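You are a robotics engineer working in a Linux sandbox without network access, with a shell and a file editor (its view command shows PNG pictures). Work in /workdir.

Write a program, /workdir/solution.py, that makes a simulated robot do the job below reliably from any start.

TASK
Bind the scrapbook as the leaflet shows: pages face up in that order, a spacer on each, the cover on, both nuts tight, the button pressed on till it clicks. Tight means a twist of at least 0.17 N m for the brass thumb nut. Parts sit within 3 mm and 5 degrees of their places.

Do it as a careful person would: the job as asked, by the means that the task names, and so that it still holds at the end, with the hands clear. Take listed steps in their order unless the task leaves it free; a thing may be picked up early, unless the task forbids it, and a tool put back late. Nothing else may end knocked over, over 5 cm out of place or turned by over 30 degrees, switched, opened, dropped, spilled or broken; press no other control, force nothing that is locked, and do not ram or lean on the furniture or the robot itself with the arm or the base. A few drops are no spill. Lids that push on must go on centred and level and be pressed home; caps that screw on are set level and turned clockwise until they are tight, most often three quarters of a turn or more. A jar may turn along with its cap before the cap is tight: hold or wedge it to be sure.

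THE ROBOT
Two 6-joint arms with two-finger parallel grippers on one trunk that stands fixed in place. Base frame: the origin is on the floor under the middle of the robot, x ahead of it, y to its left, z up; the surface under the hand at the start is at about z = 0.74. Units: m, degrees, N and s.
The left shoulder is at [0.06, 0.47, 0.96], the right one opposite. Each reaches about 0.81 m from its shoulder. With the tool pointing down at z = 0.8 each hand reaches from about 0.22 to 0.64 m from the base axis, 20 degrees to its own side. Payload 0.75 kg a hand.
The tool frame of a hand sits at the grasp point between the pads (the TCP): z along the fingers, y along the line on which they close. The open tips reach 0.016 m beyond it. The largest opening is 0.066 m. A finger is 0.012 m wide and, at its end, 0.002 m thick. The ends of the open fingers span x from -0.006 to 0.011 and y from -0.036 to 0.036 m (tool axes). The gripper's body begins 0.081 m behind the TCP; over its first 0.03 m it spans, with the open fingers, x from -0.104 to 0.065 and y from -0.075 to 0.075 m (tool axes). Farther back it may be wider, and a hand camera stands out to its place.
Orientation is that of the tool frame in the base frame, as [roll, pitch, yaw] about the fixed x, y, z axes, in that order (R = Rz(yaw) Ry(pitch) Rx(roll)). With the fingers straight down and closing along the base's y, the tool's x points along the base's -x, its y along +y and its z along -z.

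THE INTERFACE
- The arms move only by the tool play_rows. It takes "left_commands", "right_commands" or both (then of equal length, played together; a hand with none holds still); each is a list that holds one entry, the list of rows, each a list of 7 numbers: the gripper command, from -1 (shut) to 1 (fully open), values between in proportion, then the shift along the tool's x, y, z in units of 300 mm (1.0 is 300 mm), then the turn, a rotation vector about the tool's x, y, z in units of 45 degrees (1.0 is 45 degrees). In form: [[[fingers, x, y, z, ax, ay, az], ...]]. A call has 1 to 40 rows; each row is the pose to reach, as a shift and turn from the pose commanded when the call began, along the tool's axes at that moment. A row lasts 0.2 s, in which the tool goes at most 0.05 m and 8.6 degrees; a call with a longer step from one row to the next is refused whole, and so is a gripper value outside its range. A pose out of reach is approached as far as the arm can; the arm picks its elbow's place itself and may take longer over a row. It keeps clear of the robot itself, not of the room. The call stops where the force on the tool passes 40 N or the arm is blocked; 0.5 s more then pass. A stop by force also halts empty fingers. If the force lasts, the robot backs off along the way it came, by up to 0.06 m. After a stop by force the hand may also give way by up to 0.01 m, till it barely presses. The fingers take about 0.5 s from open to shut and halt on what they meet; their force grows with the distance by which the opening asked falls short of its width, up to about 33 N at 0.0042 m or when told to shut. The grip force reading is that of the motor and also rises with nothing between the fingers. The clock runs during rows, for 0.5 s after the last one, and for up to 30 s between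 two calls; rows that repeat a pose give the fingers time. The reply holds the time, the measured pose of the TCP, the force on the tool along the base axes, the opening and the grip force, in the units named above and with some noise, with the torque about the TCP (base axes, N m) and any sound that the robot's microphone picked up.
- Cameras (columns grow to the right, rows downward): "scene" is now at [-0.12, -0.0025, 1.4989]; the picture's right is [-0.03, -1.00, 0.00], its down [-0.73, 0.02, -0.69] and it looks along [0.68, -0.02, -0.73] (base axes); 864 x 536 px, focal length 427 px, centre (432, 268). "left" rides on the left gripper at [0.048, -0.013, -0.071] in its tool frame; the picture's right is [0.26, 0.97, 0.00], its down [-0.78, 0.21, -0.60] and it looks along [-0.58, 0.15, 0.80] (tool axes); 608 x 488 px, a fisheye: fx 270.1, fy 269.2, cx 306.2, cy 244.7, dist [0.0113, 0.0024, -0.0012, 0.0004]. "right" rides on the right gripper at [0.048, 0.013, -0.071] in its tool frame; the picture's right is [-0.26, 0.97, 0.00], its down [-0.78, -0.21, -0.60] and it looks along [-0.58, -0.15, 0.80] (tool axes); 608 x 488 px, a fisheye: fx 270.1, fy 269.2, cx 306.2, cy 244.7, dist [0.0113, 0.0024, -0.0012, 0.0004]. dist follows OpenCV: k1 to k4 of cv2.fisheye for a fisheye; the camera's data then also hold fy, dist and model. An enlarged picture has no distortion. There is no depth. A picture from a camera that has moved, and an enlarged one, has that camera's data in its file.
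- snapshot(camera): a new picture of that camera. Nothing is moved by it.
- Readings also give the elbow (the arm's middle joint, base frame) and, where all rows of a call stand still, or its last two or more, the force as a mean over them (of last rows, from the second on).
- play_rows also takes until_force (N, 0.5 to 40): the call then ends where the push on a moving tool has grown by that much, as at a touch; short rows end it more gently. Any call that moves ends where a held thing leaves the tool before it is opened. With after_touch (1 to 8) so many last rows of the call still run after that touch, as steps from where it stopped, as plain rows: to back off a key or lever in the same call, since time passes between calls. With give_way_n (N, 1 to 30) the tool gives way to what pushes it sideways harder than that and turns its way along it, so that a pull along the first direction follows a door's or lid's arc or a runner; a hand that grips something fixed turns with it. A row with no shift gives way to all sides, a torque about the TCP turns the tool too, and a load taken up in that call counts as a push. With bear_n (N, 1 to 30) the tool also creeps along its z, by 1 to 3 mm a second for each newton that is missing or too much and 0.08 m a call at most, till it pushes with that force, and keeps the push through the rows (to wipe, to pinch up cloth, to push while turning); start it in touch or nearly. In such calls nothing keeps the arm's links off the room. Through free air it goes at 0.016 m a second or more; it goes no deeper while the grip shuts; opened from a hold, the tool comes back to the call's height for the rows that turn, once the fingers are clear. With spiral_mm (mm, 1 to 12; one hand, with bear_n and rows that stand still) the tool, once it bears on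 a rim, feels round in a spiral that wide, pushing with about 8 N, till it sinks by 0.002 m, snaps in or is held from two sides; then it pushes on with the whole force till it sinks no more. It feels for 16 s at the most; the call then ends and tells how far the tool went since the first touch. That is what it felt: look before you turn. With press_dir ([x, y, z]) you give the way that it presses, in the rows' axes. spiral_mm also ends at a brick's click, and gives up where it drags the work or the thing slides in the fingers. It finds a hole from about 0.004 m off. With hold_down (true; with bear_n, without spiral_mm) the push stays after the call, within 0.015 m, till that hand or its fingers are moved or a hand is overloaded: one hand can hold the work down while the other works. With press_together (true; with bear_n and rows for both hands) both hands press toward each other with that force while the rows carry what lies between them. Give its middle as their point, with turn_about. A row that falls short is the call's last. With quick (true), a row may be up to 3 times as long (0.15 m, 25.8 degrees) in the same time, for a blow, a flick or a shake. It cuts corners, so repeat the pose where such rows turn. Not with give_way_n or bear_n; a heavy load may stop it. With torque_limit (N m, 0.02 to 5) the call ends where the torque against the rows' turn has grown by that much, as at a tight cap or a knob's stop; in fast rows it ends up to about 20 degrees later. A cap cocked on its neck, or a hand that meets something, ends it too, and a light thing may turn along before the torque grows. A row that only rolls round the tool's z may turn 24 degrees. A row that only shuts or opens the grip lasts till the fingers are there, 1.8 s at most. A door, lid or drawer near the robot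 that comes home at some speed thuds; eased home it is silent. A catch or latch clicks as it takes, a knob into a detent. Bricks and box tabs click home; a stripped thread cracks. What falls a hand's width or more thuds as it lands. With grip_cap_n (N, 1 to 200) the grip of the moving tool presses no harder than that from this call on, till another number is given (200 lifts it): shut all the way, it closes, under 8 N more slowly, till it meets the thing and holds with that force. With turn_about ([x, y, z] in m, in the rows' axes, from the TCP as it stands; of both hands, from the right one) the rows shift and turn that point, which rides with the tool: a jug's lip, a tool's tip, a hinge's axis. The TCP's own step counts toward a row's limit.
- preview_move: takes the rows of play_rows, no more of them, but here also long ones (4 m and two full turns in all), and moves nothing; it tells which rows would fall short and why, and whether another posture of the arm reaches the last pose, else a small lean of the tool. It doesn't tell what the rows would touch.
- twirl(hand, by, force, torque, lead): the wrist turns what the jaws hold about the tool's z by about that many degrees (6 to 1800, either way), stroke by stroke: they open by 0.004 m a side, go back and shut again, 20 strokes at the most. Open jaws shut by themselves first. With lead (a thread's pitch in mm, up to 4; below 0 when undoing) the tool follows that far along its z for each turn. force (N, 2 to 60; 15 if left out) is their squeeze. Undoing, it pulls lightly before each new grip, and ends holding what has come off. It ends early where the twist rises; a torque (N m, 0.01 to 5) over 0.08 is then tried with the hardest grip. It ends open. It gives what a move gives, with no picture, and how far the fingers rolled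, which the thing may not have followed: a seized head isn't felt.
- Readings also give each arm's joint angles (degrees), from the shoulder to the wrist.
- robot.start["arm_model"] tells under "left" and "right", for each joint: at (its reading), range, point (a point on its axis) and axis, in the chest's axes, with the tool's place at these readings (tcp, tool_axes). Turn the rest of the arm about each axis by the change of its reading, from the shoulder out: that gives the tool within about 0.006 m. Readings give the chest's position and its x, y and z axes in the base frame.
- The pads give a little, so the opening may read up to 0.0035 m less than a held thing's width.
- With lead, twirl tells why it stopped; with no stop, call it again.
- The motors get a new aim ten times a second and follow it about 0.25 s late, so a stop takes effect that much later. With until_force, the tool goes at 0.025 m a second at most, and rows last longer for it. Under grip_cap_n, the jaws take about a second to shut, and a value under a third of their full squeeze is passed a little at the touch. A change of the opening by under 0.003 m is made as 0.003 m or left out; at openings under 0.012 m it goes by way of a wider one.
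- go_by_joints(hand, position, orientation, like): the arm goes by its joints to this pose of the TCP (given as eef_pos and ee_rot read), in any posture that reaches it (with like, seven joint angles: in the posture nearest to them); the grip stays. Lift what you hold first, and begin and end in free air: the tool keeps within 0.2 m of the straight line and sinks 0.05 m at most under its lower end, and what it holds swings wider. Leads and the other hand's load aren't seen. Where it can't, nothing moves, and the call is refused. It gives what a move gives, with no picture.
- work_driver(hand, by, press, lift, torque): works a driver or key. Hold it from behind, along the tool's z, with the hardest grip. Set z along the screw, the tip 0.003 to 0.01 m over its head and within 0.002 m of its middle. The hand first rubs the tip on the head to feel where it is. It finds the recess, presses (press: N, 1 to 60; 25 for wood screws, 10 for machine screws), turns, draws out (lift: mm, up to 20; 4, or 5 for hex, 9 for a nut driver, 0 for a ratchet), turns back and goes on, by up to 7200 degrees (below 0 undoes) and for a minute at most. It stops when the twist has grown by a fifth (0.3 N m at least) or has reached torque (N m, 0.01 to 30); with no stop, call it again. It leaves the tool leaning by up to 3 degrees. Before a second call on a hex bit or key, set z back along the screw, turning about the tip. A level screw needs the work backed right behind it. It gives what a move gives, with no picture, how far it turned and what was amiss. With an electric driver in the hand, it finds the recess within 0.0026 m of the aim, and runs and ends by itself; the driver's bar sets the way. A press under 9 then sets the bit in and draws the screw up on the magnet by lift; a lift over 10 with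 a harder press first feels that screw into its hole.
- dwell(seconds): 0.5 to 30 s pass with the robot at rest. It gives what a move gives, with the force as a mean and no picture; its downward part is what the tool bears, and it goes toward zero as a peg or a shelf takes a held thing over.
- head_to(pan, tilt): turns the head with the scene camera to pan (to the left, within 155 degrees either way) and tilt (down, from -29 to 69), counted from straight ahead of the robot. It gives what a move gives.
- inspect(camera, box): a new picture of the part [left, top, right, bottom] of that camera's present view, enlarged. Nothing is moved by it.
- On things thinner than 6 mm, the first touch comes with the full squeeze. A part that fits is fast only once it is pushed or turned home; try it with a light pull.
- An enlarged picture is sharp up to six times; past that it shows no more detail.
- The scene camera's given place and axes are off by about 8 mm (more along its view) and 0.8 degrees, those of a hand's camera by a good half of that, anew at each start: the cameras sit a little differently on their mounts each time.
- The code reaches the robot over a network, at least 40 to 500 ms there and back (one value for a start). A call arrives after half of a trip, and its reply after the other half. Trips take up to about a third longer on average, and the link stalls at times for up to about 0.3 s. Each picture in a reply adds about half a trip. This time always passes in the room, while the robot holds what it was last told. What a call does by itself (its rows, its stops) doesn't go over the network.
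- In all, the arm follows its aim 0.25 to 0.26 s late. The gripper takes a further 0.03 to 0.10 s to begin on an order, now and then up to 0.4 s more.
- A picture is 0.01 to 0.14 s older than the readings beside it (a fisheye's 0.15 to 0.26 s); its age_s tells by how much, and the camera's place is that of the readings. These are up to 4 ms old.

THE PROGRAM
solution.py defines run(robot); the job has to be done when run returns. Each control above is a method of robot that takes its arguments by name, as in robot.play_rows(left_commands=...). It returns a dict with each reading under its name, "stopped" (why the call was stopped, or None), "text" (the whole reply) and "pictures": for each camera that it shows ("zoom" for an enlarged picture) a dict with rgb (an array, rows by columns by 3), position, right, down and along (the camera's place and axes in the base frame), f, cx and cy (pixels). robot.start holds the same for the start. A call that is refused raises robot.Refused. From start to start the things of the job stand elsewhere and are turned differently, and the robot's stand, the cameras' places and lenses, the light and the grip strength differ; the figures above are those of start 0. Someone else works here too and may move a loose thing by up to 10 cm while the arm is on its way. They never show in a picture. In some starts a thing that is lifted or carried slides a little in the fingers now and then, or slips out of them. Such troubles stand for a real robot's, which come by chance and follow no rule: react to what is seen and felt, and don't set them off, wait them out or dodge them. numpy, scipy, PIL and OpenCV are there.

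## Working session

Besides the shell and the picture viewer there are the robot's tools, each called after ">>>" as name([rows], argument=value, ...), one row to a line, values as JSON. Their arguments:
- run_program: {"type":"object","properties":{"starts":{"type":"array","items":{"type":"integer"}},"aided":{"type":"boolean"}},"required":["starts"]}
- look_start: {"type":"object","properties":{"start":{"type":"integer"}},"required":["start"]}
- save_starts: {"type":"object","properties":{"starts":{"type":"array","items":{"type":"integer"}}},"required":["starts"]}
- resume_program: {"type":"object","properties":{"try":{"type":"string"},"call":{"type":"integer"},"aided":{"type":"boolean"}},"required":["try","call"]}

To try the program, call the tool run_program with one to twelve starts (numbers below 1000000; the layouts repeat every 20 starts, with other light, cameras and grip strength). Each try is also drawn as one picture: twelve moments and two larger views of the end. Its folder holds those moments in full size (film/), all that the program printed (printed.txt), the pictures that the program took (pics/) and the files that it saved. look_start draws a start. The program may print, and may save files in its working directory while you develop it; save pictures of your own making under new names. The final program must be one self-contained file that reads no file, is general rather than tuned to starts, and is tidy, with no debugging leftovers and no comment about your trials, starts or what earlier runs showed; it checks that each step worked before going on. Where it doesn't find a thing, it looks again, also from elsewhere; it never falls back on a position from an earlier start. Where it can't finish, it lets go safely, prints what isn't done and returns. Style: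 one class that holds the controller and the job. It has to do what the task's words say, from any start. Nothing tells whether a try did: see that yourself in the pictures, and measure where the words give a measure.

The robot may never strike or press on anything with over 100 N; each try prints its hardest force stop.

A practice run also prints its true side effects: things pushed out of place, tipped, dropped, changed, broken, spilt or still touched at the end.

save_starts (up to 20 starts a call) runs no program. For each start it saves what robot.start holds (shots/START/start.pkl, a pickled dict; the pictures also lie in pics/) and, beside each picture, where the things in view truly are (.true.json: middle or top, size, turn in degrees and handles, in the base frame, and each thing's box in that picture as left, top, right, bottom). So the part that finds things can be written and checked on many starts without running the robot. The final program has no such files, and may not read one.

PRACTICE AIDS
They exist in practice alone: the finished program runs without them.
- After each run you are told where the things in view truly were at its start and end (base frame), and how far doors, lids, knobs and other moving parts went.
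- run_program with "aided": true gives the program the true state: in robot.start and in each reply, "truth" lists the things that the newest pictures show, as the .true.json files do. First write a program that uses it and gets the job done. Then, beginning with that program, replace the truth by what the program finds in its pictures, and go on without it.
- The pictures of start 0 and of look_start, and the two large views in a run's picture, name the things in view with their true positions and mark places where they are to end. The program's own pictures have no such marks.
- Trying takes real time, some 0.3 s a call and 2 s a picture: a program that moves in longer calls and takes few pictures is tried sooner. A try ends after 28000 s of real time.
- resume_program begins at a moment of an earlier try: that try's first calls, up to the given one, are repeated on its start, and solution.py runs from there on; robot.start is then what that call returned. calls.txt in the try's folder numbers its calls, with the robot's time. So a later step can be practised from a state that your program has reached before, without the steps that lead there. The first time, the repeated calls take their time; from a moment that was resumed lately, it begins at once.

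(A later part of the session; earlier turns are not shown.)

View /tmp/m.png

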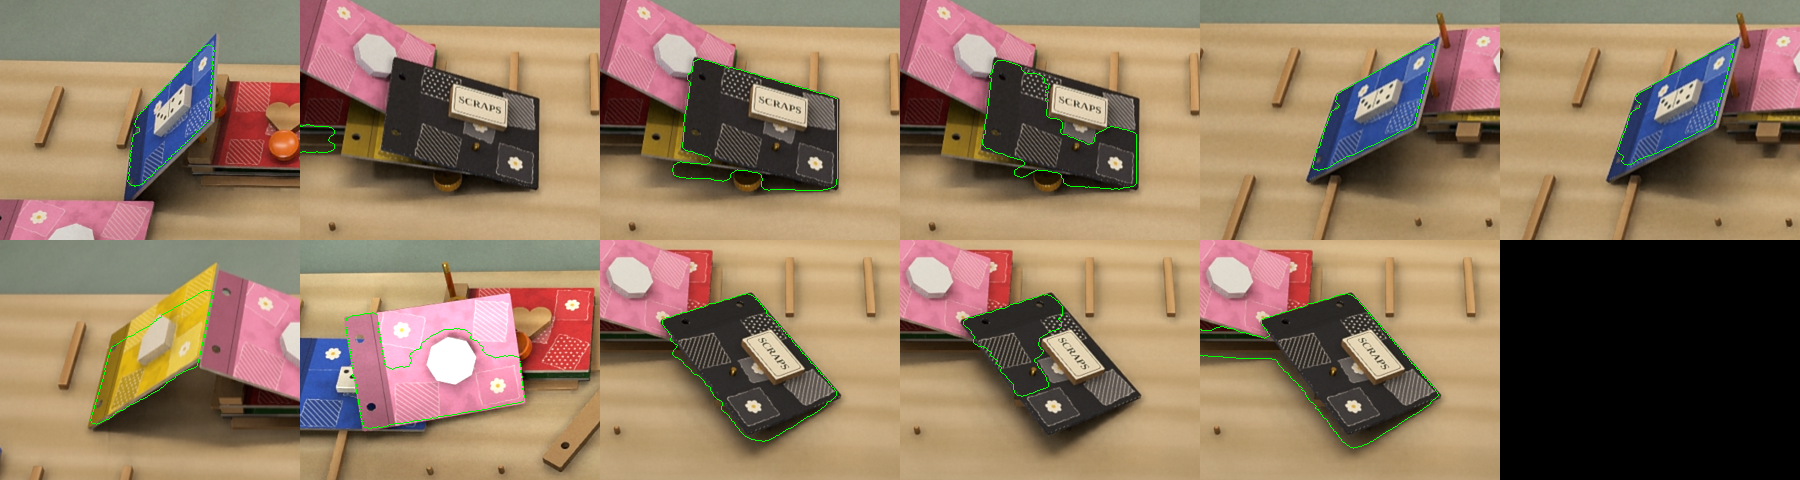

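```bash
cd /workdir; ls; wc -l src/*.py; ls dev | head -100
```

```text
dev
lay.py
m.py
pics
runs
shots
solution.py
src
start0
  158 src/00_geom.py
   50 src/05_parts.py
  189 src/10_edges.py
  309 src/15_find.py
   18 src/17_leaflet.py
   63 src/20_calib.py
  128 src/25_plan.py
  254 src/30_control.py
  388 src/40_job.py
  165 src/45_finish.py
    4 src/50_run.py
 1726 total
a1.py
a2.py
a3.py
a4.py
a5.py
a6.py
a7.py
b1.py
b2.py
base.py
dl.py
e1.py
e10.py
e11.py
e12.py
e13.py
e14.py
e15.py
e16.py
e17.py
e2.py
e3.py
e4.py
e5.py
e6.py
e7.py
e8.py
e9.py
ed.py
f1.py
f2.py
g1.py
h1.py
hooks.py
kin.py
layers.py
lib.py
mk.py
mont.py
nuts.py
nutseq.py
nutz.py
probe.py
src_c5
src_c6
src_c7
tru.py
v0.py
v1.py
v10.py
v11.py
v12.py
v2.py
v20.py
v3.py
v4.py
v5.py
v8.py
v9.py
vis.py
```

```bash
cd /workdir; cat src/00_geom.py src/05_parts.py src/10_edges.py
```

```text
"""Binds the scrapbook: stacks pages and spacers on the posts, adds the cover, the nuts and the button."""
from itertools import permutations
from types import SimpleNamespace as Record

import cv2
import numpy as np
from scipy.optimize import least_squares
from scipy.spatial.transform import Rotation

HANDS = ('left', 'right')
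JOINTS = [0, 1, 3, 4, 5, 6]
MM = 0.001
DEG = np.pi / 180
ROW = np.array([0.3] * 3 + [45 * DEG] * 3)

Unfinished = RuntimeError


# ---------------------------------------------------------------- poses

def pose(position=(0, 0, 0), turn=(0, 0, 0)):
    """4 x 4 pose from a position and a rotation vector or matrix."""
    out = np.eye(4)
    turn = np.asarray(turn, float)
    out[:3, :3] = turn if turn.ndim == 2 else cv2.Rodrigues(turn)[0]
    out[:3, 3] = position
    return out


def step(twist):
    return pose(twist[:3], twist[3:])


def twist_of(frame):
    skew = np.array([frame[2, 1] - frame[1, 2], frame[0, 2] - frame[2, 0], frame[1, 0] - frame[0, 1]]) / 2
    sine, cosine = np.linalg.norm(skew), (np.trace(frame[:3, :3]) - 1) / 2
    if cosine < 0:
        return np.r_[frame[:3, 3], Rotation.from_matrix(frame[:3, :3]).as_rotvec()]
    return np.r_[frame[:3, 3], skew * (np.arctan2(sine, cosine) / sine if sine > 1e-12 else 1)]


def inverse(frame):
    return pose(-frame[:3, :3].T @ frame[:3, 3], frame[:3, :3].T)


def carry(frame, points):
    return np.asarray(points) @ frame[:3, :3].T + frame[:3, 3]


def shifted(frame, x=0.0, y=0.0, z=0.0):
    """The frame moved along the base axes."""
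    return pose((x, y, z)) @ frame


def flat(position, yaw):
    return pose(position, (0, 0, yaw))


def yaw_of(frame):
    return np.arctan2(frame[1, 0] - frame[0, 1], frame[0, 0] + frame[1, 1])


def tilt_of(frame):
    return np.arccos(np.clip(frame[2, 2], -1, 1))


def wrapped(angle, period=2 * np.pi):
    return (angle + period / 2) % period - period / 2


def squared_up(axes):
    u, _, v = np.linalg.svd(np.array(axes, float))
    return u @ v


def hand_down(position, yaw=0.0, lean=0.0):
    """Tool pose with the fingers down, leaning so that they point towards the yaw."""
    return flat(position, yaw) @ pose(turn=(0, np.pi - lean, 0))


def between(start, end, part):
    change = twist_of(inverse(start) @ end)
    return start @ step(change * part)


# ---------------------------------------------------------------- kinematics

def chain(arm, q):
    """Tool pose and Jacobian of the arm model at the joint angles q."""
    frame, axes, points = np.eye(4), [], []
    for axis, point, angle in zip(arm.axes, arm.points, q - arm.home):
        axes.append(frame[:3, :3] @ axis)
        points.append(carry(frame, point))
        turn = cv2.Rodrigues(axis * angle)[0]
        frame = frame @ pose(point - turn @ point, turn)
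    tool = frame @ arm.tool
    axes = np.array(axes)
    return tool, np.vstack([np.cross(axes, tool[:3, 3] - np.array(points)).T, axes.T])


def solve(arm, goal, q):
    """Joint angles near q at which the arm model has the goal pose."""
    q = np.array(q)
    for _ in range(40):
        tool, jacobian = chain(arm, q)
        miss = np.r_[goal[:3, 3] - tool[:3, 3], twist_of(pose(turn=goal[:3, :3] @ tool[:3, :3].T))[3:]]
        if np.abs(miss).max() < 1e-5:
            break
        change = np.linalg.solve(jacobian.T @ jacobian + 1e-5 * np.eye(6), jacobian.T @ miss)
        q += change * min(1, 0.3 / np.abs(change).max())
    return q


def true_tool(arm, q, errors=None):
    """Where the tool truly is at the readings q. The errors: joint offsets, base, camera mount."""
    errors = arm.errors if errors is None else errors
    return arm.base @ step(errors[6:12]) @ inverse(arm.base) @ chain(arm, q + errors[:6])[0]


def true_camera(arm, q, errors=None):
    errors = arm.errors if errors is None else errors
    return true_tool(arm, q, errors) @ arm.mount @ step(errors[12:18])


def readings_for(arm, goal, q):
    """The readings near q at which the tool truly has the goal pose."""
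    nominal = arm.base @ inverse(step(arm.errors[6:12])) @ inverse(arm.base) @ goal
    return solve(arm, nominal, q + arm.errors[:6]) - arm.errors[:6]


def posture_for(arm, goal):
    """The readings, elbow up, at which the tool truly has the goal pose."""
    outward = goal[:2, 3] - arm.base[:2, 3]
    heading = np.arctan2(outward[1], outward[0]) - arm.heading
    q = arm.home + np.r_[heading * arm.axes[0, 2], 0, 0, 0, 0, 0]
    q[5] += yaw_of(inverse(chain(arm, q)[0]) @ goal) * np.sign(arm.axes[5] @ arm.tool[:3, 2])
    return wrapped(readings_for(arm, goal, q))


def camera_pose(picture):
    return pose(picture['position'], squared_up([picture['right'], picture['down'], picture['along']]).T)


def read_pose(reply, hand):
    return pose(reply[hand + '_eef_pos'], Rotation.from_euler('xyz', reply[hand + '_ee_rot'], degrees=True).as_matrix())


def new_arm(start, hand):
    model, chest = start['arm_model'][hand], pose(start['chest position'], squared_up(start['chest axes']).T)
    axes = np.array(model['axis'])[JOINTS] @ chest[:3, :3].T
    points = carry(chest, np.array(model['point'])[JOINTS])
    tool = chest @ pose(model['tcp'], squared_up(model['tool_axes']).T)
    home = np.radians(model['at'])[JOINTS]
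    return Record(hand=hand, side=1 if hand == 'left' else -1, axes=axes / np.linalg.norm(axes, axis=1)[:, None],
                  heading=np.arctan2(*(tool[:3, 3] - points[1])[1::-1]), points=points, tool=tool, home=home, base=pose(points[1]), q=home.copy(), lag=np.zeros(6),
                  limits=np.radians(model['range'])[JOINTS], errors=np.zeros(18), sightings=[], opening=OPEN, load=None,
                  covariance=np.diag(ERROR_SPREAD ** 2),
                  mount=inverse(tool) @ camera_pose(start['pictures'][hand]))


# ---------------------------------------------------------------- the robot and the kit

TIP = 0.016
# Slices of a finger: height over the tip, back and front (tool x), thickness.
FINGER = [(0.0, -0.001, 0.009, 0.002), (0.040, -0.006, 0.018, 0.018), (0.050, -0.007, 0.021, 0.042),
          (0.080, -0.012, 0.026, 0.048)]
# Edges are sought in brightness and two colour differences; weaker ones than FAINT count little.
CONTRAST = np.array([[0.35, 0.9, 0.0], [0.45, -0.9, 0.7], [0.2, 0.0, -0.7]], np.float32)
FAINT = 4.0

# Heights are counted from the project board, whose top is set to BOARD_TOP.
BOARD_TOP = 0.751
BOARD = (0.30, 0.86, 0.011)
TABLE_TOP = BOARD_TOP - BOARD[2]
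SHEET = (0.140, 0.100, 0.003)
SPACER = (0.100, 0.020, 0.008)
NUT = (0.024, 0.013)
KNURL = 0.009
BUTTON = (0.026, 0.010)
RISER = 0.007
# In a sheet's frame, x runs from the spine to the fore edge and the origin is in the middle of its face.
SPINE = -0.060
HOLE_OFFSET = 0.030
POST_TOP = 0.071
RELIEF = 0.008
LABEL = (0.052, 0.032, 0.010, 0.016)
STUD = (0.010, -0.026, 0.007)

# Tints: hue, its tolerance, range of saturation, range of brightness.
TINTS = {'green': (120, 35, (0.35, 1), (30, 255)), 'red': (358, 9, (0.6, 1), (50, 255)),
         'blue': (225, 25, (0.45, 1), (30, 255)), 'yellow': (47, 8, (0.65, 1), (70, 255)),
         'pink': (341, 17, (0.3, 0.75), (70, 255)), 'cover': (0, 180, (0, 0.6), (0, 70)),
         'board': (36, 14, (0.25, 0.7), (70, 255)), 'spacer': (28, 12, (0.35, 0.95), (20, 255)),
         'nut': (39, 9, (0.66, 1), (70, 255)), 'button': (16, 9, (0.72, 1), (90, 255))}
WOOD = np.array([183.0, 154.0, 112.0])
CASTS = [(1, 1, 1), (0.96, 1, 1.09), (1.04, 1, 0.92), (1, 0.94, 1), (1, 1.06, 1)]
PAPER = {'green': (75, 142, 61), 'red': (195, 68, 66), 'blue': (56, 83, 155), 'yellow': (213, 185, 66),
         'pink': (208, 133, 152), 'cover': (69, 63, 56)}
# On the leaflet: the colours of the pages, and where the steps that add a page are, as angles of sight.
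INKS = {'green': (0.56, 0.93, 0.46), 'red': (0.95, 0.31, 0.29), 'blue': (0.43, 0.55, 0.94), 'yellow': (0.96, 0.76, 0.24)}
STEPS = np.array([(0, 0), (1, 0), (2, 0), (0, 1), (1, 1)]) * (0.117, 0.077)
PAGES = ('green', 'red', 'blue', 'yellow', 'pink')
SHEETS = (*PAGES, 'cover')
ROUND = ('nut', 'button')
# The point of each kind of part that has to meet the posts or the stud.
HOLES = dict.fromkeys(SHEETS, (SPINE, 0, 0)) | {'spacer': (0, 0, 0), 'nut': (0, 0, -NUT[1]), 'button': (0, 0, -BUTTON[1])}
RESTING = dict.fromkeys(SHEETS, BOARD_TOP + RISER + SHEET[2]) | {'spacer': BOARD_TOP + SPACER[2] / 2}
NAMES = {name: name + ' page' for name in PAGES} | {name: name for name in ('cover', 'spacer', 'nut', 'button')}


# ---------------------------------------------------------------- pictures

def new_view(picture, frame, rgb=None):
    """A picture with its lens and its camera's pose. `clear` marks the pixels that show the work."""
    rgb = picture['rgb'] if rgb is None else rgb
    smooth = cv2.GaussianBlur(rgb.astype(np.float32), (0, 0), 0.6)
    clear = np.zeros(rgb.shape[:2], np.uint8)
    clear[3:-3, 3:-3] = 1
    return Record(frame=frame, rgb=smooth, colour=smooth @ CONTRAST, clear=clear, dist=picture.get('dist'),
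                  focal=np.array([picture['f'], picture.get('fy', picture['f'])]),
                  centre=np.array([picture['cx'], picture['cy']]) - 0.5)


def project(view, points):
    local = carry(inverse(view.frame), points)
    if view.dist is None:
        return local[:, :2] / np.maximum(local[:, 2:], 1e-3) * view.focal + view.centre
    radius = np.hypot(local[:, 0], local[:, 1]) + 1e-9
    angle = np.arctan2(radius, local[:, 2])
    bent = angle * np.polyval([*view.dist[::-1], 1], angle ** 2)
    return local[:, :2] * (bent / radius)[:, None] * view.focal + view.centre


def sample(image, pixels, mode=cv2.INTER_LINEAR):
    pixels = np.asarray(pixels, np.float32)
    return cv2.remap(image, pixels[..., 0], pixels[..., 1], mode)


def shown(view, points):
    """Which of the points lie in a clear part of the picture."""
    return sample(view.clear, project(view, points)[:, None], cv2.INTER_NEAREST)[:, 0] > 0


def hide(view, corners):
    """Marks what lies behind the convex body with these corners as not clear."""
    if view.dist is not None:
        parts = np.linspace(0, 1, 9)[:, None, None]
        corners = (corners * parts + np.roll(corners, 1, axis=0) * (1 - parts)).reshape(-1, 3)
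    cv2.fillConvexPoly(view.clear, cv2.convexHull(np.rint(project(view, corners)).astype(np.int32)), 0)


def hide_fingers(view, tool, gap):
    """Marks the fingers, whatever is dark right beside them and the lens's dark corners as not clear."""
    for side in (-1, 1):
        slices = np.array([[(x, side * (gap / 2 + y), TIP - height)
                            for x, y in [(back, 0), (front, 0), (front, thick), (back, thick)]]
                           for height, back, front, thick in FINGER])
        for lower, upper in zip(slices, slices[1:]):
            for part in np.linspace(0, 0.75, 4):
                hide(view, carry(tool, np.vstack([lower * (1 - k) + upper * k for k in (part, part + 0.25)])))
    beside = cv2.erode(view.clear, disc(14)) == 0
    beside[:20] = False
    view.clear[beside & (view.rgb.max(axis=2) < 60)] = 0
    rows, columns = np.indices(view.clear.shape)
    view.clear[np.hypot(columns - view.centre[0], rows - view.centre[1]) > 299] = 0
    view.clear = cv2.erode(view.clear, disc(2))


def disc(radius):
    return cv2.getStructuringElement(cv2.MORPH_ELLIPSE, (2 * radius + 1, 2 * radius + 1))


def tinted(rgb, tint):
    """Where the colours have the tint: hue, hue tolerance, saturation range and brightness range."""
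    hue, spread, saturation, brightness = tint
    h, s, v = np.moveaxis(cv2.cvtColor(rgb, cv2.COLOR_RGB2HSV), -1, 0)
    return ((np.abs(wrapped(h - hue, 360)) <= spread) & (s >= saturation[0]) & (s <= saturation[1])
            & (v >= brightness[0]) & (v <= brightness[1]))


# ---------------------------------------------------------------- edge models
# A model has a row for each point on an edge: the point, the edge's direction, the normals of the
# two faces that meet there and, for the outline of a round side, its offset from the axis.

def edge(start, end, face, other, spacing, bulge=0.0):
    start, end = np.array(start, float), np.array(end, float)
    length = np.linalg.norm(end - start)
    count = max(1, round(length / spacing))
    return np.array([[*(start + (end - start) * (k + 0.5) / count), *(end - start) / length, *face, *other, bulge]
                     for k in range(count)])


def prism(corners, bottom, top, spacing, foot=True):
    """The edges of an upright prism whose corners run anticlockwise."""
    edges = []
    for a, b in zip(corners, np.roll(corners, -1, axis=0)):
        side = np.r_[b[1] - a[1], a[0] - b[0], 0] / np.linalg.norm(np.subtract(b, a))
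        edges.append(edge((*a, top), (*b, top), side, (0, 0, 1), spacing))
        if foot:
            edges.append(edge((*a, bottom), (*b, bottom), side, (0, 0, -1), 2 * spacing))
    return np.vstack(edges)


def oblong(length, width, x=0.0, y=0.0):
    return np.array([(1, 1), (-1, 1), (-1, -1), (1, -1)]) * (length / 2, width / 2) + (x, y)


def circle(radius, count, x=0.0, y=0.0):
    angles = np.arange(count) * 2 * np.pi / count
    return radius * np.c_[np.cos(angles), np.sin(angles)] + (x, y)


def rim(radius, centre, count=16, up=1, outer=False):
    """A round edge in a level face: of a hole or, if outer, of a round side."""
    return np.array([[*(np.r_[x, y, 0] * radius + centre), -y, x, 0, 0, 0, up, *((x, y, 0) if outer else (0, 0, up)), 0]
                     for x, y in circle(1, count)])


def rod(radius, x, y, bottom, top, spacing):
    return np.vstack([edge((x, y, bottom), (x, y, top), (0, 0, 0), (0, 0, 0), spacing, side * radius)
                      for side in (-1, 1)])


def placed(model, frame):
    turned = (model[:, :12].reshape(-1, 4, 3) @ frame[:3, :3].T).reshape(-1, 12)
    turned[:, :3] += frame[:3, 3]
    return np.c_[turned, model[:, 12]]


def visible_edges(view, model, at):
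    """Points (in the model's frame) of the edges in sight, and the normals to them in the picture."""
    sight = carry(inverse(at), view.frame[:3, 3]) - model[:, :3]
    sight /= np.linalg.norm(sight, axis=1)[:, None]
    across = np.cross(model[:, 3:6], sight)
    slant = np.linalg.norm(across, axis=1)
    points = model[:, :3] + across * (model[:, 12] / (slant + 1e-9))[:, None]
    facing = (np.einsum('nfk,nk->nf', model[:, 6:12].reshape(-1, 2, 3), sight) > 0.02).any(axis=1)
    seen = (facing | (model[:, 12] != 0)) & (slant > 0.1) & shown(view, carry(at, points))
    points = points[seen]
    along = project(view, carry(at, points + 1e-4 * model[seen, 3:6])) - project(view, carry(at, points))
    along /= np.linalg.norm(along, axis=1)[:, None]
    return points, np.c_[along[:, 1], -along[:, 0]]


def edges_near(view, pixels, normals, reach):
    """Offsets along the normals and strengths of the strongest edges within reach of each pixel."""
    offsets = np.arange(-reach - 1, reach + 1.1, 0.5 if reach < 8 else 1.0)
    lines = pixels[:, None] + offsets[:, None] * normals[:, None]
    along = np.c_[-normals[:, 1], normals[:, 0]][:, None]
    change = sum(sample(view.colour, lines + k * along + 0.6 * normals[:, None])
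                 - sample(view.colour, lines + k * along - 0.6 * normals[:, None]) for k in (-1.3, 0, 1.3))
    slope = np.linalg.norm(change, axis=2) / 3.6 * sample(view.clear, lines, cv2.INTER_NEAREST)
    before, here, after = slope[:, :-2], slope[:, 1:-1], slope[:, 2:]
    peaks = np.where((here > before) & (here >= after) & (before > 0) & (after > 0), here, 0)
    exact = offsets[1:-1] + (offsets[1] - offsets[0]) * (after - before) / (2 * (2 * here - before - after) + 1e-6)
    best = np.argsort(-peaks, axis=1)[:, :3 + reach // 5]
    strength = np.take_along_axis(peaks, best, axis=1)
    return np.take_along_axis(exact, best, axis=1), strength ** 2 / (strength ** 2 + FAINT ** 2)


def fit(view, model, guess, spread, tries=40):
    """The pose near the guess at which the model's edges lie on edges of the picture.

    The spread is the guess's uncertainty: six deviations in the model's frame or a matrix of such twists.
    The result has the pose, the share of the edges that were found, their number and the information on the pose.
    """
    basis = np.diag(spread) if np.ndim(spread) == 1 else np.asarray(spread)
    state = np.zeros(basis.shape[1])
    for stage in range(3):
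        at = guess @ step(basis @ state)
        points, normals = visible_edges(view, model, at)
        if len(points) < 12:
            return Record(at=guess, share=0.0, count=0, information=np.zeros((6, 6)))
        pixels = project(view, carry(at, points))
        slopes = np.array([((project(view, carry(at @ step(1e-4 * unit), points)) - pixels) * normals).sum(axis=1)
                           for unit in np.eye(6)]).T / 1e-4
        jacobian = slopes @ basis
        wide = np.percentile(np.linalg.norm(jacobian, axis=1), 80)
        reach = int(np.clip(2.5 * wide, 4, 60)) if stage == 0 else 4
        offsets, strengths = edges_near(view, pixels, normals, reach)
        offsets += (jacobian @ state)[:, None]
        states = np.random.default_rng(0).normal(size=(tries if stage == 0 else 1, len(state)))
        states[0] = state
        weight = min(0.5, 60 / len(points))
        for blur in np.r_[np.geomspace(max(reach / 6, 1.0), 0.6, 9), 0.6, 0.6]:
            misses = offsets - (states @ jacobian.T)[..., None]
            pulls = strengths * np.exp(-0.5 * np.minimum((misses / blur) ** 2, 50))
            found = pulls.sum(axis=2)
            trust = weight / blur ** 2 / (found + 0.15)
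            curvature = (jacobian.T * (trust * found)[:, None]) @ jacobian + np.eye(len(state))
            pull = (trust * (pulls * misses).sum(axis=2)) @ jacobian - states
            states += np.linalg.solve(curvature, pull[..., None])[..., 0]
        best = np.argmax(weight * np.log(found + 0.15).sum(axis=1) - 0.5 * (states ** 2).sum(axis=1))
        state = states[best]
    hits = ((np.abs(misses[best]) < 1.0) & (strengths > 0.3)).any(axis=1)
    return Record(at=guess @ step(basis @ state), share=hits.mean(), count=int(hits.sum()),
                  information=(slopes.T * (trust * found)[best]) @ slopes)
```

```bash
cd /workdir; cat src/15_find.py
```

```text
def sheet_model():
    holes = [rim(0.0038, (SPINE, y, 0)) for y in (-HOLE_OFFSET, HOLE_OFFSET)]
    return np.vstack([prism(oblong(*SHEET[:2]), -SHEET[2], 0, 0.004), *holes])


def spacer_model():
    body = prism(oblong(*SPACER[:2]), -SPACER[2] / 2, SPACER[2] / 2, 0.003, foot=False)
    return np.vstack([body, placed(body, pose(turn=(np.pi, 0, 0))), SPACER_HOLES])


def round_model(radius, height, face, chamfer):
    """A round part with a flat face of that radius on top."""
    return np.vstack([rim(face, (0, 0, 0), 32), rim(radius, (0, 0, -height), 24, up=-1, outer=True),
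                      rod(radius, 0, 0, -height, -chamfer, 0.003)])


def board_model():
    """The board's outline, in which the short ends count as much as the long sides."""
    outline = prism(oblong(*BOARD[:2]), -BOARD[2], 0, 0.004)
    return outline[(np.abs(outline[:, 3]) > 0.5) | (np.arange(len(outline)) % 3 == 0)]


def posts_model(bare_from):
    """The posts above that height, in the back cover's frame."""
    return np.vstack([rod(0.003, SPINE, y, bare_from, POST_TOP - 0.003, 0.0015) for y in (-HOLE_OFFSET, HOLE_OFFSET)])


SPACER_HOLES = np.vstack([rim(0.00375, (x, 0, up * SPACER[2] / 2), up=up)
                          for x in (-HOLE_OFFSET, HOLE_OFFSET) for up in (-1, 1)])
COLLAR = np.vstack([rim(radius, (0, 0, -NUT[1]), up=-1) for radius in (0.0033, 0.0065)])
MODELS = dict.fromkeys(PAGES, sheet_model()) | {
    'cover': np.vstack([sheet_model(), prism(oblong(*LABEL), 0, RELIEF, 0.003)]), 'spacer': spacer_model(),
    'nut': np.vstack([round_model(0.0117, KNURL, 0.0111, 0.001), rim(0.0033, (0, 0, 0)), COLLAR]),
    'button': np.vstack([round_model(0.013, BUTTON[1], 0.0118, 0.0012), rim(0.013, (0, 0, -0.0012), 32, outer=True),
                         rim(0.0033, (0, 0, -BUTTON[1]), up=-1)]),
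    'stud': round_model(0.003, STUD[2], 0.002, 0.002), 'board': board_model()}


# ---------------------------------------------------------------- finding things in the scene picture

AREA = ((0.15, 0.78), (-0.66, 0.70))
PLAN_HEIGHT = 0.76


def spread_of(level, height, tilt, yaw):
    return np.array([level * MM, level * MM, height * MM, tilt * DEG, tilt * DEG, yaw * DEG])


def with_depth(spread, view, at, depth):
    """The spread as twists, with a doubt about the distance from that view's camera added."""
    sight = carry(inverse(at), view.frame[:3, 3])
    return np.c_[np.diag(spread), np.r_[sight / np.linalg.norm(sight) * depth * MM, 0, 0, 0]]


def plan_of(view, height):
    """The work area at that height as seen from above: a pixel to the millimetre, rows along x."""
    x, y = np.meshgrid(np.arange(*AREA[0], MM), np.arange(*AREA[1], MM), indexing='ij')
    pixels = project(view, np.c_[x.ravel(), y.ravel(), np.full(x.size, height)])
    return sample(view.rgb, pixels.reshape(*x.shape, 2))


def patches(mask, least, most, close=0, trim=0):
    """Outline, middle, yaw of the long side and elongation of each patch of a plan's mask with an area (mm2) in that range."""
    mask = cv2.morphologyEx(mask.astype(np.uint8), cv2.MORPH_CLOSE, disc(close))
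    outlines = cv2.findContours(mask, cv2.RETR_LIST, cv2.CHAIN_APPROX_SIMPLE)[0]
    mask[:] = 0
    for outline in outlines:
        if least / 2 - 8 < -cv2.contourArea(outline, oriented=True) + 1 < 2 * most:
            cv2.drawContours(mask, [outline], 0, 1, -1)
    mask = cv2.morphologyEx(mask, cv2.MORPH_OPEN, disc(trim))
    found = []
    for contour in cv2.findContours(mask, cv2.RETR_EXTERNAL, cv2.CHAIN_APPROX_SIMPLE)[0]:
        (row, column), sides, angle = cv2.minAreaRect(contour[:, 0, ::-1].copy())
        if least <= cv2.contourArea(contour) + cv2.arcLength(contour, True) / 2 <= most:
            origin = np.array(AREA)[:, 0]
            found.append(Record(outline=origin + contour[:, 0, ::-1] * MM, middle=origin + np.array([row, column]) * MM,
                                yaw=(angle + 90 * (sides[1] > sides[0])) * DEG,
                                elongation=(max(sides) + 1) / (min(sides) + 1)))
    return found


def tinted_patches(plan, name, least, most, close, trim):
    """The patches of that tint under the several limits that other light may call for, each once."""
    hue, spread, saturation, brightness = TINTS[name]
    found = []
    for ease in (1.0, 0.82, 1.15, 0.65):
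        tint = hue, spread, (saturation[0] * ease, saturation[1]), (brightness[0], brightness[1] * ease ** 2)
        for patch in patches(tinted(plan, tint if name == 'cover' else (*tint[:3], brightness)), least, most, close, trim):
            if all(np.linalg.norm(patch.middle - other.middle) > 0.003 for other in found):
                found.append(patch)
    return found


def best_fit(view, model, guesses, spread, tries=40):
    fits = [fit(view, model, guess, spread, tries) for guess in guesses]
    return max(fits, key=lambda found: found.share, default=Record(share=0.0))


def distinct(fits, least, apart=0.015):
    """The poses of the fits with at least that share; of those at one place only the best."""
    kept = []
    for found in sorted(fits, key=lambda found: -found.share):
        if found.share > least and all(np.linalg.norm(found.at[:3, 3] - at[:3, 3]) > apart for at in kept):
            kept.append(found.at)
    return kept


def find_board(view):
    """The board, sought as an oblong with much wood inside its outline and little just outside."""
    cell, middle = 0.004, np.array([55, 120])
    plan = cv2.resize(plan_of(view, BOARD_TOP), None, fx=MM / cell, fy=MM / cell, interpolation=cv2.INTER_AREA)
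    hue, spread, saturation, brightness = TINTS['board']
    guesses = []
    for ease in (1.0, 1.3, 0.7):
        wood = tinted(plan, (hue, spread, (saturation[0] * ease, saturation[1]), brightness)).astype(np.float32)
        matches = []
        for yaw in np.arange(-12, 12.1, 1) * DEG:
            template = np.zeros(2 * middle + 1, np.float32)
            for margin, weight in ((0.05, -2), (0, 1)):
                corners = oblong(BOARD[0] + margin, BOARD[1] + margin) @ flat((0, 0, 0), yaw)[:2, :2].T / cell + middle
                cv2.fillConvexPoly(template, np.rint(16 * corners[:, ::-1]).astype(np.int32), weight, shift=4)
            score = cv2.matchTemplate(wood, template, cv2.TM_CCORR)
            place = (np.unravel_index(score.argmax(), score.shape) + middle + 0.4) * cell + np.array(AREA)[:, 0]
            matches.append((score.max(), flat((*place, BOARD_TOP), yaw)))
        guesses.append(max(matches, key=lambda match: match[0])[1])
    found = best_fit(view, MODELS['board'], guesses, spread_of(12, 12, 0.8, 1.2), 100)
    lifted = [found.at @ pose((0, y, z)) for y in (-0.004, 0, 0.004) for z in (-0.007, 0, 0.007)]
    found = best_fit(view, MODELS['board'], lifted, spread_of(4, 5, 0.5, 0.3))
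    return found.at if found.share > 0.6 else None


def colour_at(view, points):
    return np.median(sample(view.rgb, project(view, points)[:, None])[:, 0], axis=0)


def grid(length, width, x=0.0, count=12):
    return np.array([(x + u * length, v * width, 0) for u in np.linspace(-0.5, 0.5, count)
                     for v in np.linspace(-0.5, 0.5, count)])


def wood_gain(view, board):
    """The gains that even out exposure and colour cast, going by the board's bare wood."""
    bare = carry(board, np.vstack([grid(0.02, 0.8, -0.005), grid(0.12, 0.16, -0.08)]))
    return WOOD / np.maximum(colour_at(view, bare[shown(view, bare) | (shown(view, bare).sum() < 10)]), 1)


def balanced(view, board, cast):
    return Record(**vars(view) | {'rgb': np.minimum(view.rgb * wood_gain(view, board) * cast, 255).astype(np.float32)})


def sheet_named(colour):
    """The sheet whose paper is nearest to that colour."""
    def shade(rgb):
        return np.r_[np.array(rgb) / np.max(rgb), 0.5 * np.log(np.max(rgb))]
    return min(SHEETS, key=lambda name: np.linalg.norm(shade(colour) - shade(PAPER[name])))


def paper_of(view, at):
    return colour_at(view, carry(at, grid(0.105, 0.09, 0.012)))


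def has_colour(view, name, at):
    """Whether the sheet that lies there is the one of that name, and not another or the pale back cover."""
    colour = paper_of(view, at)
    return sheet_named(colour) == name and (name == 'cover' or colour.min() < 0.69 * colour.max())


def moved_to_height(view, points, height):
    """The points at that height on the lines of sight through the given ones."""
    eye = view.frame[:3, 3]
    return eye + (points - eye) * (height - eye[2]) / (points[..., 2:] - eye[2])


def poses_covering(view, patch):
    """Poses, raised and tilted as need be, in which a sheet would be seen to cover the patch."""
    ways, corners = circle(1, 16).T, np.c_[oblong(*SHEET[:2]), np.zeros(4)]
    middle = moved_to_height(view, np.r_[patch.middle, PLAN_HEIGHT], BOARD_TOP + POST_TOP / 2)
    spread, poses = spread_of(20, 20, 25, 45), []

    def misses(state):
        seen = moved_to_height(view, carry(level @ step(spread * state), corners), PLAN_HEIGHT)[:, :2]
        return np.r_[((seen @ ways).max(axis=0) - (patch.outline @ ways).max(axis=0)) / 0.002, state]
    for level in (flat(middle, patch.yaw), flat(middle, patch.yaw + np.pi / 2)):
        for tilt in circle(1.5, 4):
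            result = least_squares(misses, np.r_[0, 0, 0, tilt, 0], method='lm', ftol=1e-3)
            at = level @ step(spread * result.x)
            if result.cost < 40 and all(np.abs(at[:3, :3] - other[:3, :3]).max() > 0.1 for other in poses):
                poses.append(at)
    return poses


def fit_sheet(view, name, patch):
    """A sheet on that patch. It lies flat on its risers unless a slanting pose fits much better."""
    def both_ways(at, spread, tries):
        return [fit(view, MODELS[name], guess, spread(guess), tries) for guess in (at, at @ flat((0, 0, 0), np.pi))]
    level = flat((*patch.middle, RESTING[name]), patch.yaw)
    found = max(both_ways(level, lambda at: spread_of(4, 2, 1.5, 3), 40), key=lambda found: found.share)
    if found.share > 0.8:
        return found
    slanting = [other for at in poses_covering(view, patch)
                for other in both_ways(at, lambda at: with_depth(spread_of(2, 2, 5, 2), view, at, 15), 100)]
    return max([found, *slanting], key=lambda other: other.share + 0.08 * (other is found))


def find_sheets(view, plan):
    fits = [fit_sheet(view, name, patch) for name in SHEETS for patch in tinted_patches(plan, name, 4000, 24000, 3, 6)]
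    poses = distinct(fits, 0.55, apart=0.02)
    return {name: [at for at in poses if has_colour(view, name, at)] for name in SHEETS}


def holes_in(plan):
    """Middles of the small round spots of a plan that are much darker than what lies round them."""
    bright = cv2.GaussianBlur(plan.max(axis=2), (0, 0), 0.8)
    around = cv2.morphologyEx(bright, cv2.MORPH_CLOSE, disc(7))
    found = []
    for darkness in (0.3, 0.45, 0.6):
        for patch in patches(bright < darkness * around, 8, 110):
            if patch.elongation < 2.2 and all(np.linalg.norm(patch.middle - other) > 0.004 for other in found):
                found.append(patch.middle)
    return found


def tint_share(view, points, name):
    return tinted(sample(view.rgb, project(view, points)[:, None]), TINTS[name]).mean()


def over(frame, size, point, margin=0.0):
    """Whether the point lies over or under the oblong of that size, widened by the margin."""
    return (np.abs(carry(inverse(frame), point)[..., :2]) < np.array(size[:2]) / 2 + margin).all(axis=-1)


def ground_at(view, point, height, surfaces):
    """The height of the top surface (a pose and a size) on which a thing that high may lie if it is seen at the point."""
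    return max((frame[2, 3] for frame, size in surfaces if over(frame, size, moved_to_height(view, point, frame[2, 3] + height))),
               default=TABLE_TOP)


def spacer_between(view, holes, height, rise, roll):
    """The spacer whose holes are seen there, if they are about that high, one by rise above the other; else None."""
    one, other = (moved_to_height(view, hole, height + up * rise / 2) for hole, up in zip(holes, (1, -1)))
    span = one - other
    face = flat((one + other) / 2, np.arctan2(span[1], span[0])) @ pose(turn=(0, -rise / 0.06, 0)) @ pose(turn=(roll, 0, 0))
    if abs(np.linalg.norm(span) - 2 * HOLE_OFFSET) > 0.005 or face[:3, 2] @ (view.frame[:3, 3] - face[:3, 3]) < 0.2:
        return None
    return face @ pose((0, 0, -SPACER[2] / 2))


def find_spacers(view, holes, surfaces):
    """The spacers, found by their pairs of holes: flat, tipped over the board's edge, rolled or on edge."""
    fits = []
    for pair in [(one, other) for index, one in enumerate(holes) for other in holes[:index]]:
        strip = pair[0] + np.linspace(0.15, 0.85, 15)[:, None] * (pair[1] - pair[0])
        if abs(np.linalg.norm(pair[0] - pair[1]) - 2 * HOLE_OFFSET) > 0.016 or tint_share(view, strip, 'spacer') < 0.7:
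            continue
        ways = [(ground_at(view, strip[7], SPACER[2], surfaces) + SPACER[2], 0, 0, spread_of(1.5, 0.3, 1, 2))]
        ways += [(BOARD_TOP + 0.006, rise, 0, spread_of(2, 2, 4, 2)) for rise in (-0.01, 0.01)]
        ways += [(BOARD_TOP + 0.002, 0, roll * DEG, spread_of(2, 2, 8, 2)) for roll in (0, 35, -35, 90, -90)]
        found = Record(share=0.0)
        for height, rise, roll, spread in ways:
            guess = spacer_between(view, pair, height, rise, roll)
            if guess is not None and found.share < 0.9:
                other = fit(view, MODELS['spacer'], guess, spread)
                found = other if other.share > found.share + 0.04 else found
        if found.share > 0 and fit(view, SPACER_HOLES, found.at, spread_of(0.3, 0.3, 0.1, 0.1)).share > 0.5:
            fits.append(found)
    return distinct(fits, 0.6)


def lying(kind, axis, tilt):
    """The pose of a round part that touches level ground when tilted about that axis."""
    diameter, height = NUT if kind == 'nut' else BUTTON
    return pose((0, 0, diameter / 2 * abs(np.sin(tilt)) + height * max(0, np.cos(tilt))), np.multiply(axis, tilt))


def find_round(view, plan, holes, kind, surfaces):
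    """The nuts or the button: upright or else on the side, upside down or slanting. An upright nut must show its hole."""
    fits = []
    for patch in tinted_patches(plan, kind, 250, 1200, 1, 4):
        middle = np.r_[patch.middle, PLAN_HEIGHT]
        ground, found = ground_at(view, middle, 0.006, surfaces), Record(share=0.0)
        holed = any(np.linalg.norm(middle - hole) < 0.01 for hole in holes)
        ways = [(0, 0), (180, 0)] * (holed or kind == 'button')
        ways += [(tilt, yaw) for tilt in (90, 30, 150) for yaw in range(0, 360, 30 if tilt == 90 else 60)]
        for tilt, yaw in ways:
            if patch.elongation < 1.9 and (found.share < 0.8 or tilt == 180):
                guess = flat((0, 0, ground), yaw * DEG) @ lying(kind, (1, 0, 0), tilt * DEG)
                centre = carry(guess, (0, 0, -0.006))
                guess = shifted(guess, *(moved_to_height(view, middle, centre[2]) - centre))
                other = fit(view, MODELS[kind], guess, spread_of(2, 2, 10, 0) if tilt % 180 else spread_of(3, 0.5, 1, 0))
                other.share -= 0.15 * (tilt % 180 > 0)
                found = other if other.share > found.share else found
        fits.append(found)
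    return distinct(fits, 0.55)


def find_parts(view, surfaces):
    """For each kind of part, the poses of those that are to be seen. Small ones may lie on the surfaces or on a sheet."""
    plan = plan_of(view, PLAN_HEIGHT)
    parts = find_sheets(view, plan)
    sheets = [at for name in SHEETS for at in parts[name]]
    surfaces = surfaces + [(at, SHEET) for at in sheets if tilt_of(at) < 5 * DEG]
    punched = [moved_to_height(view, carry(at, (SPINE, y, 0)), PLAN_HEIGHT) for at in sheets for y in (-HOLE_OFFSET, HOLE_OFFSET)]
    holes = [np.r_[hole, PLAN_HEIGHT] for hole in holes_in(plan)]
    holes = [hole for hole in holes if all(np.linalg.norm(hole - other) > 0.005 for other in punched)]
    parts |= {kind: find_round(view, plan, holes, kind, surfaces) for kind in ROUND}
    holes = [hole for hole in holes if not any(over(at, (NUT[0], NUT[0]), hole) for at in parts['nut'])]
    return parts | {'spacer': find_spacers(view, holes, surfaces)}
```

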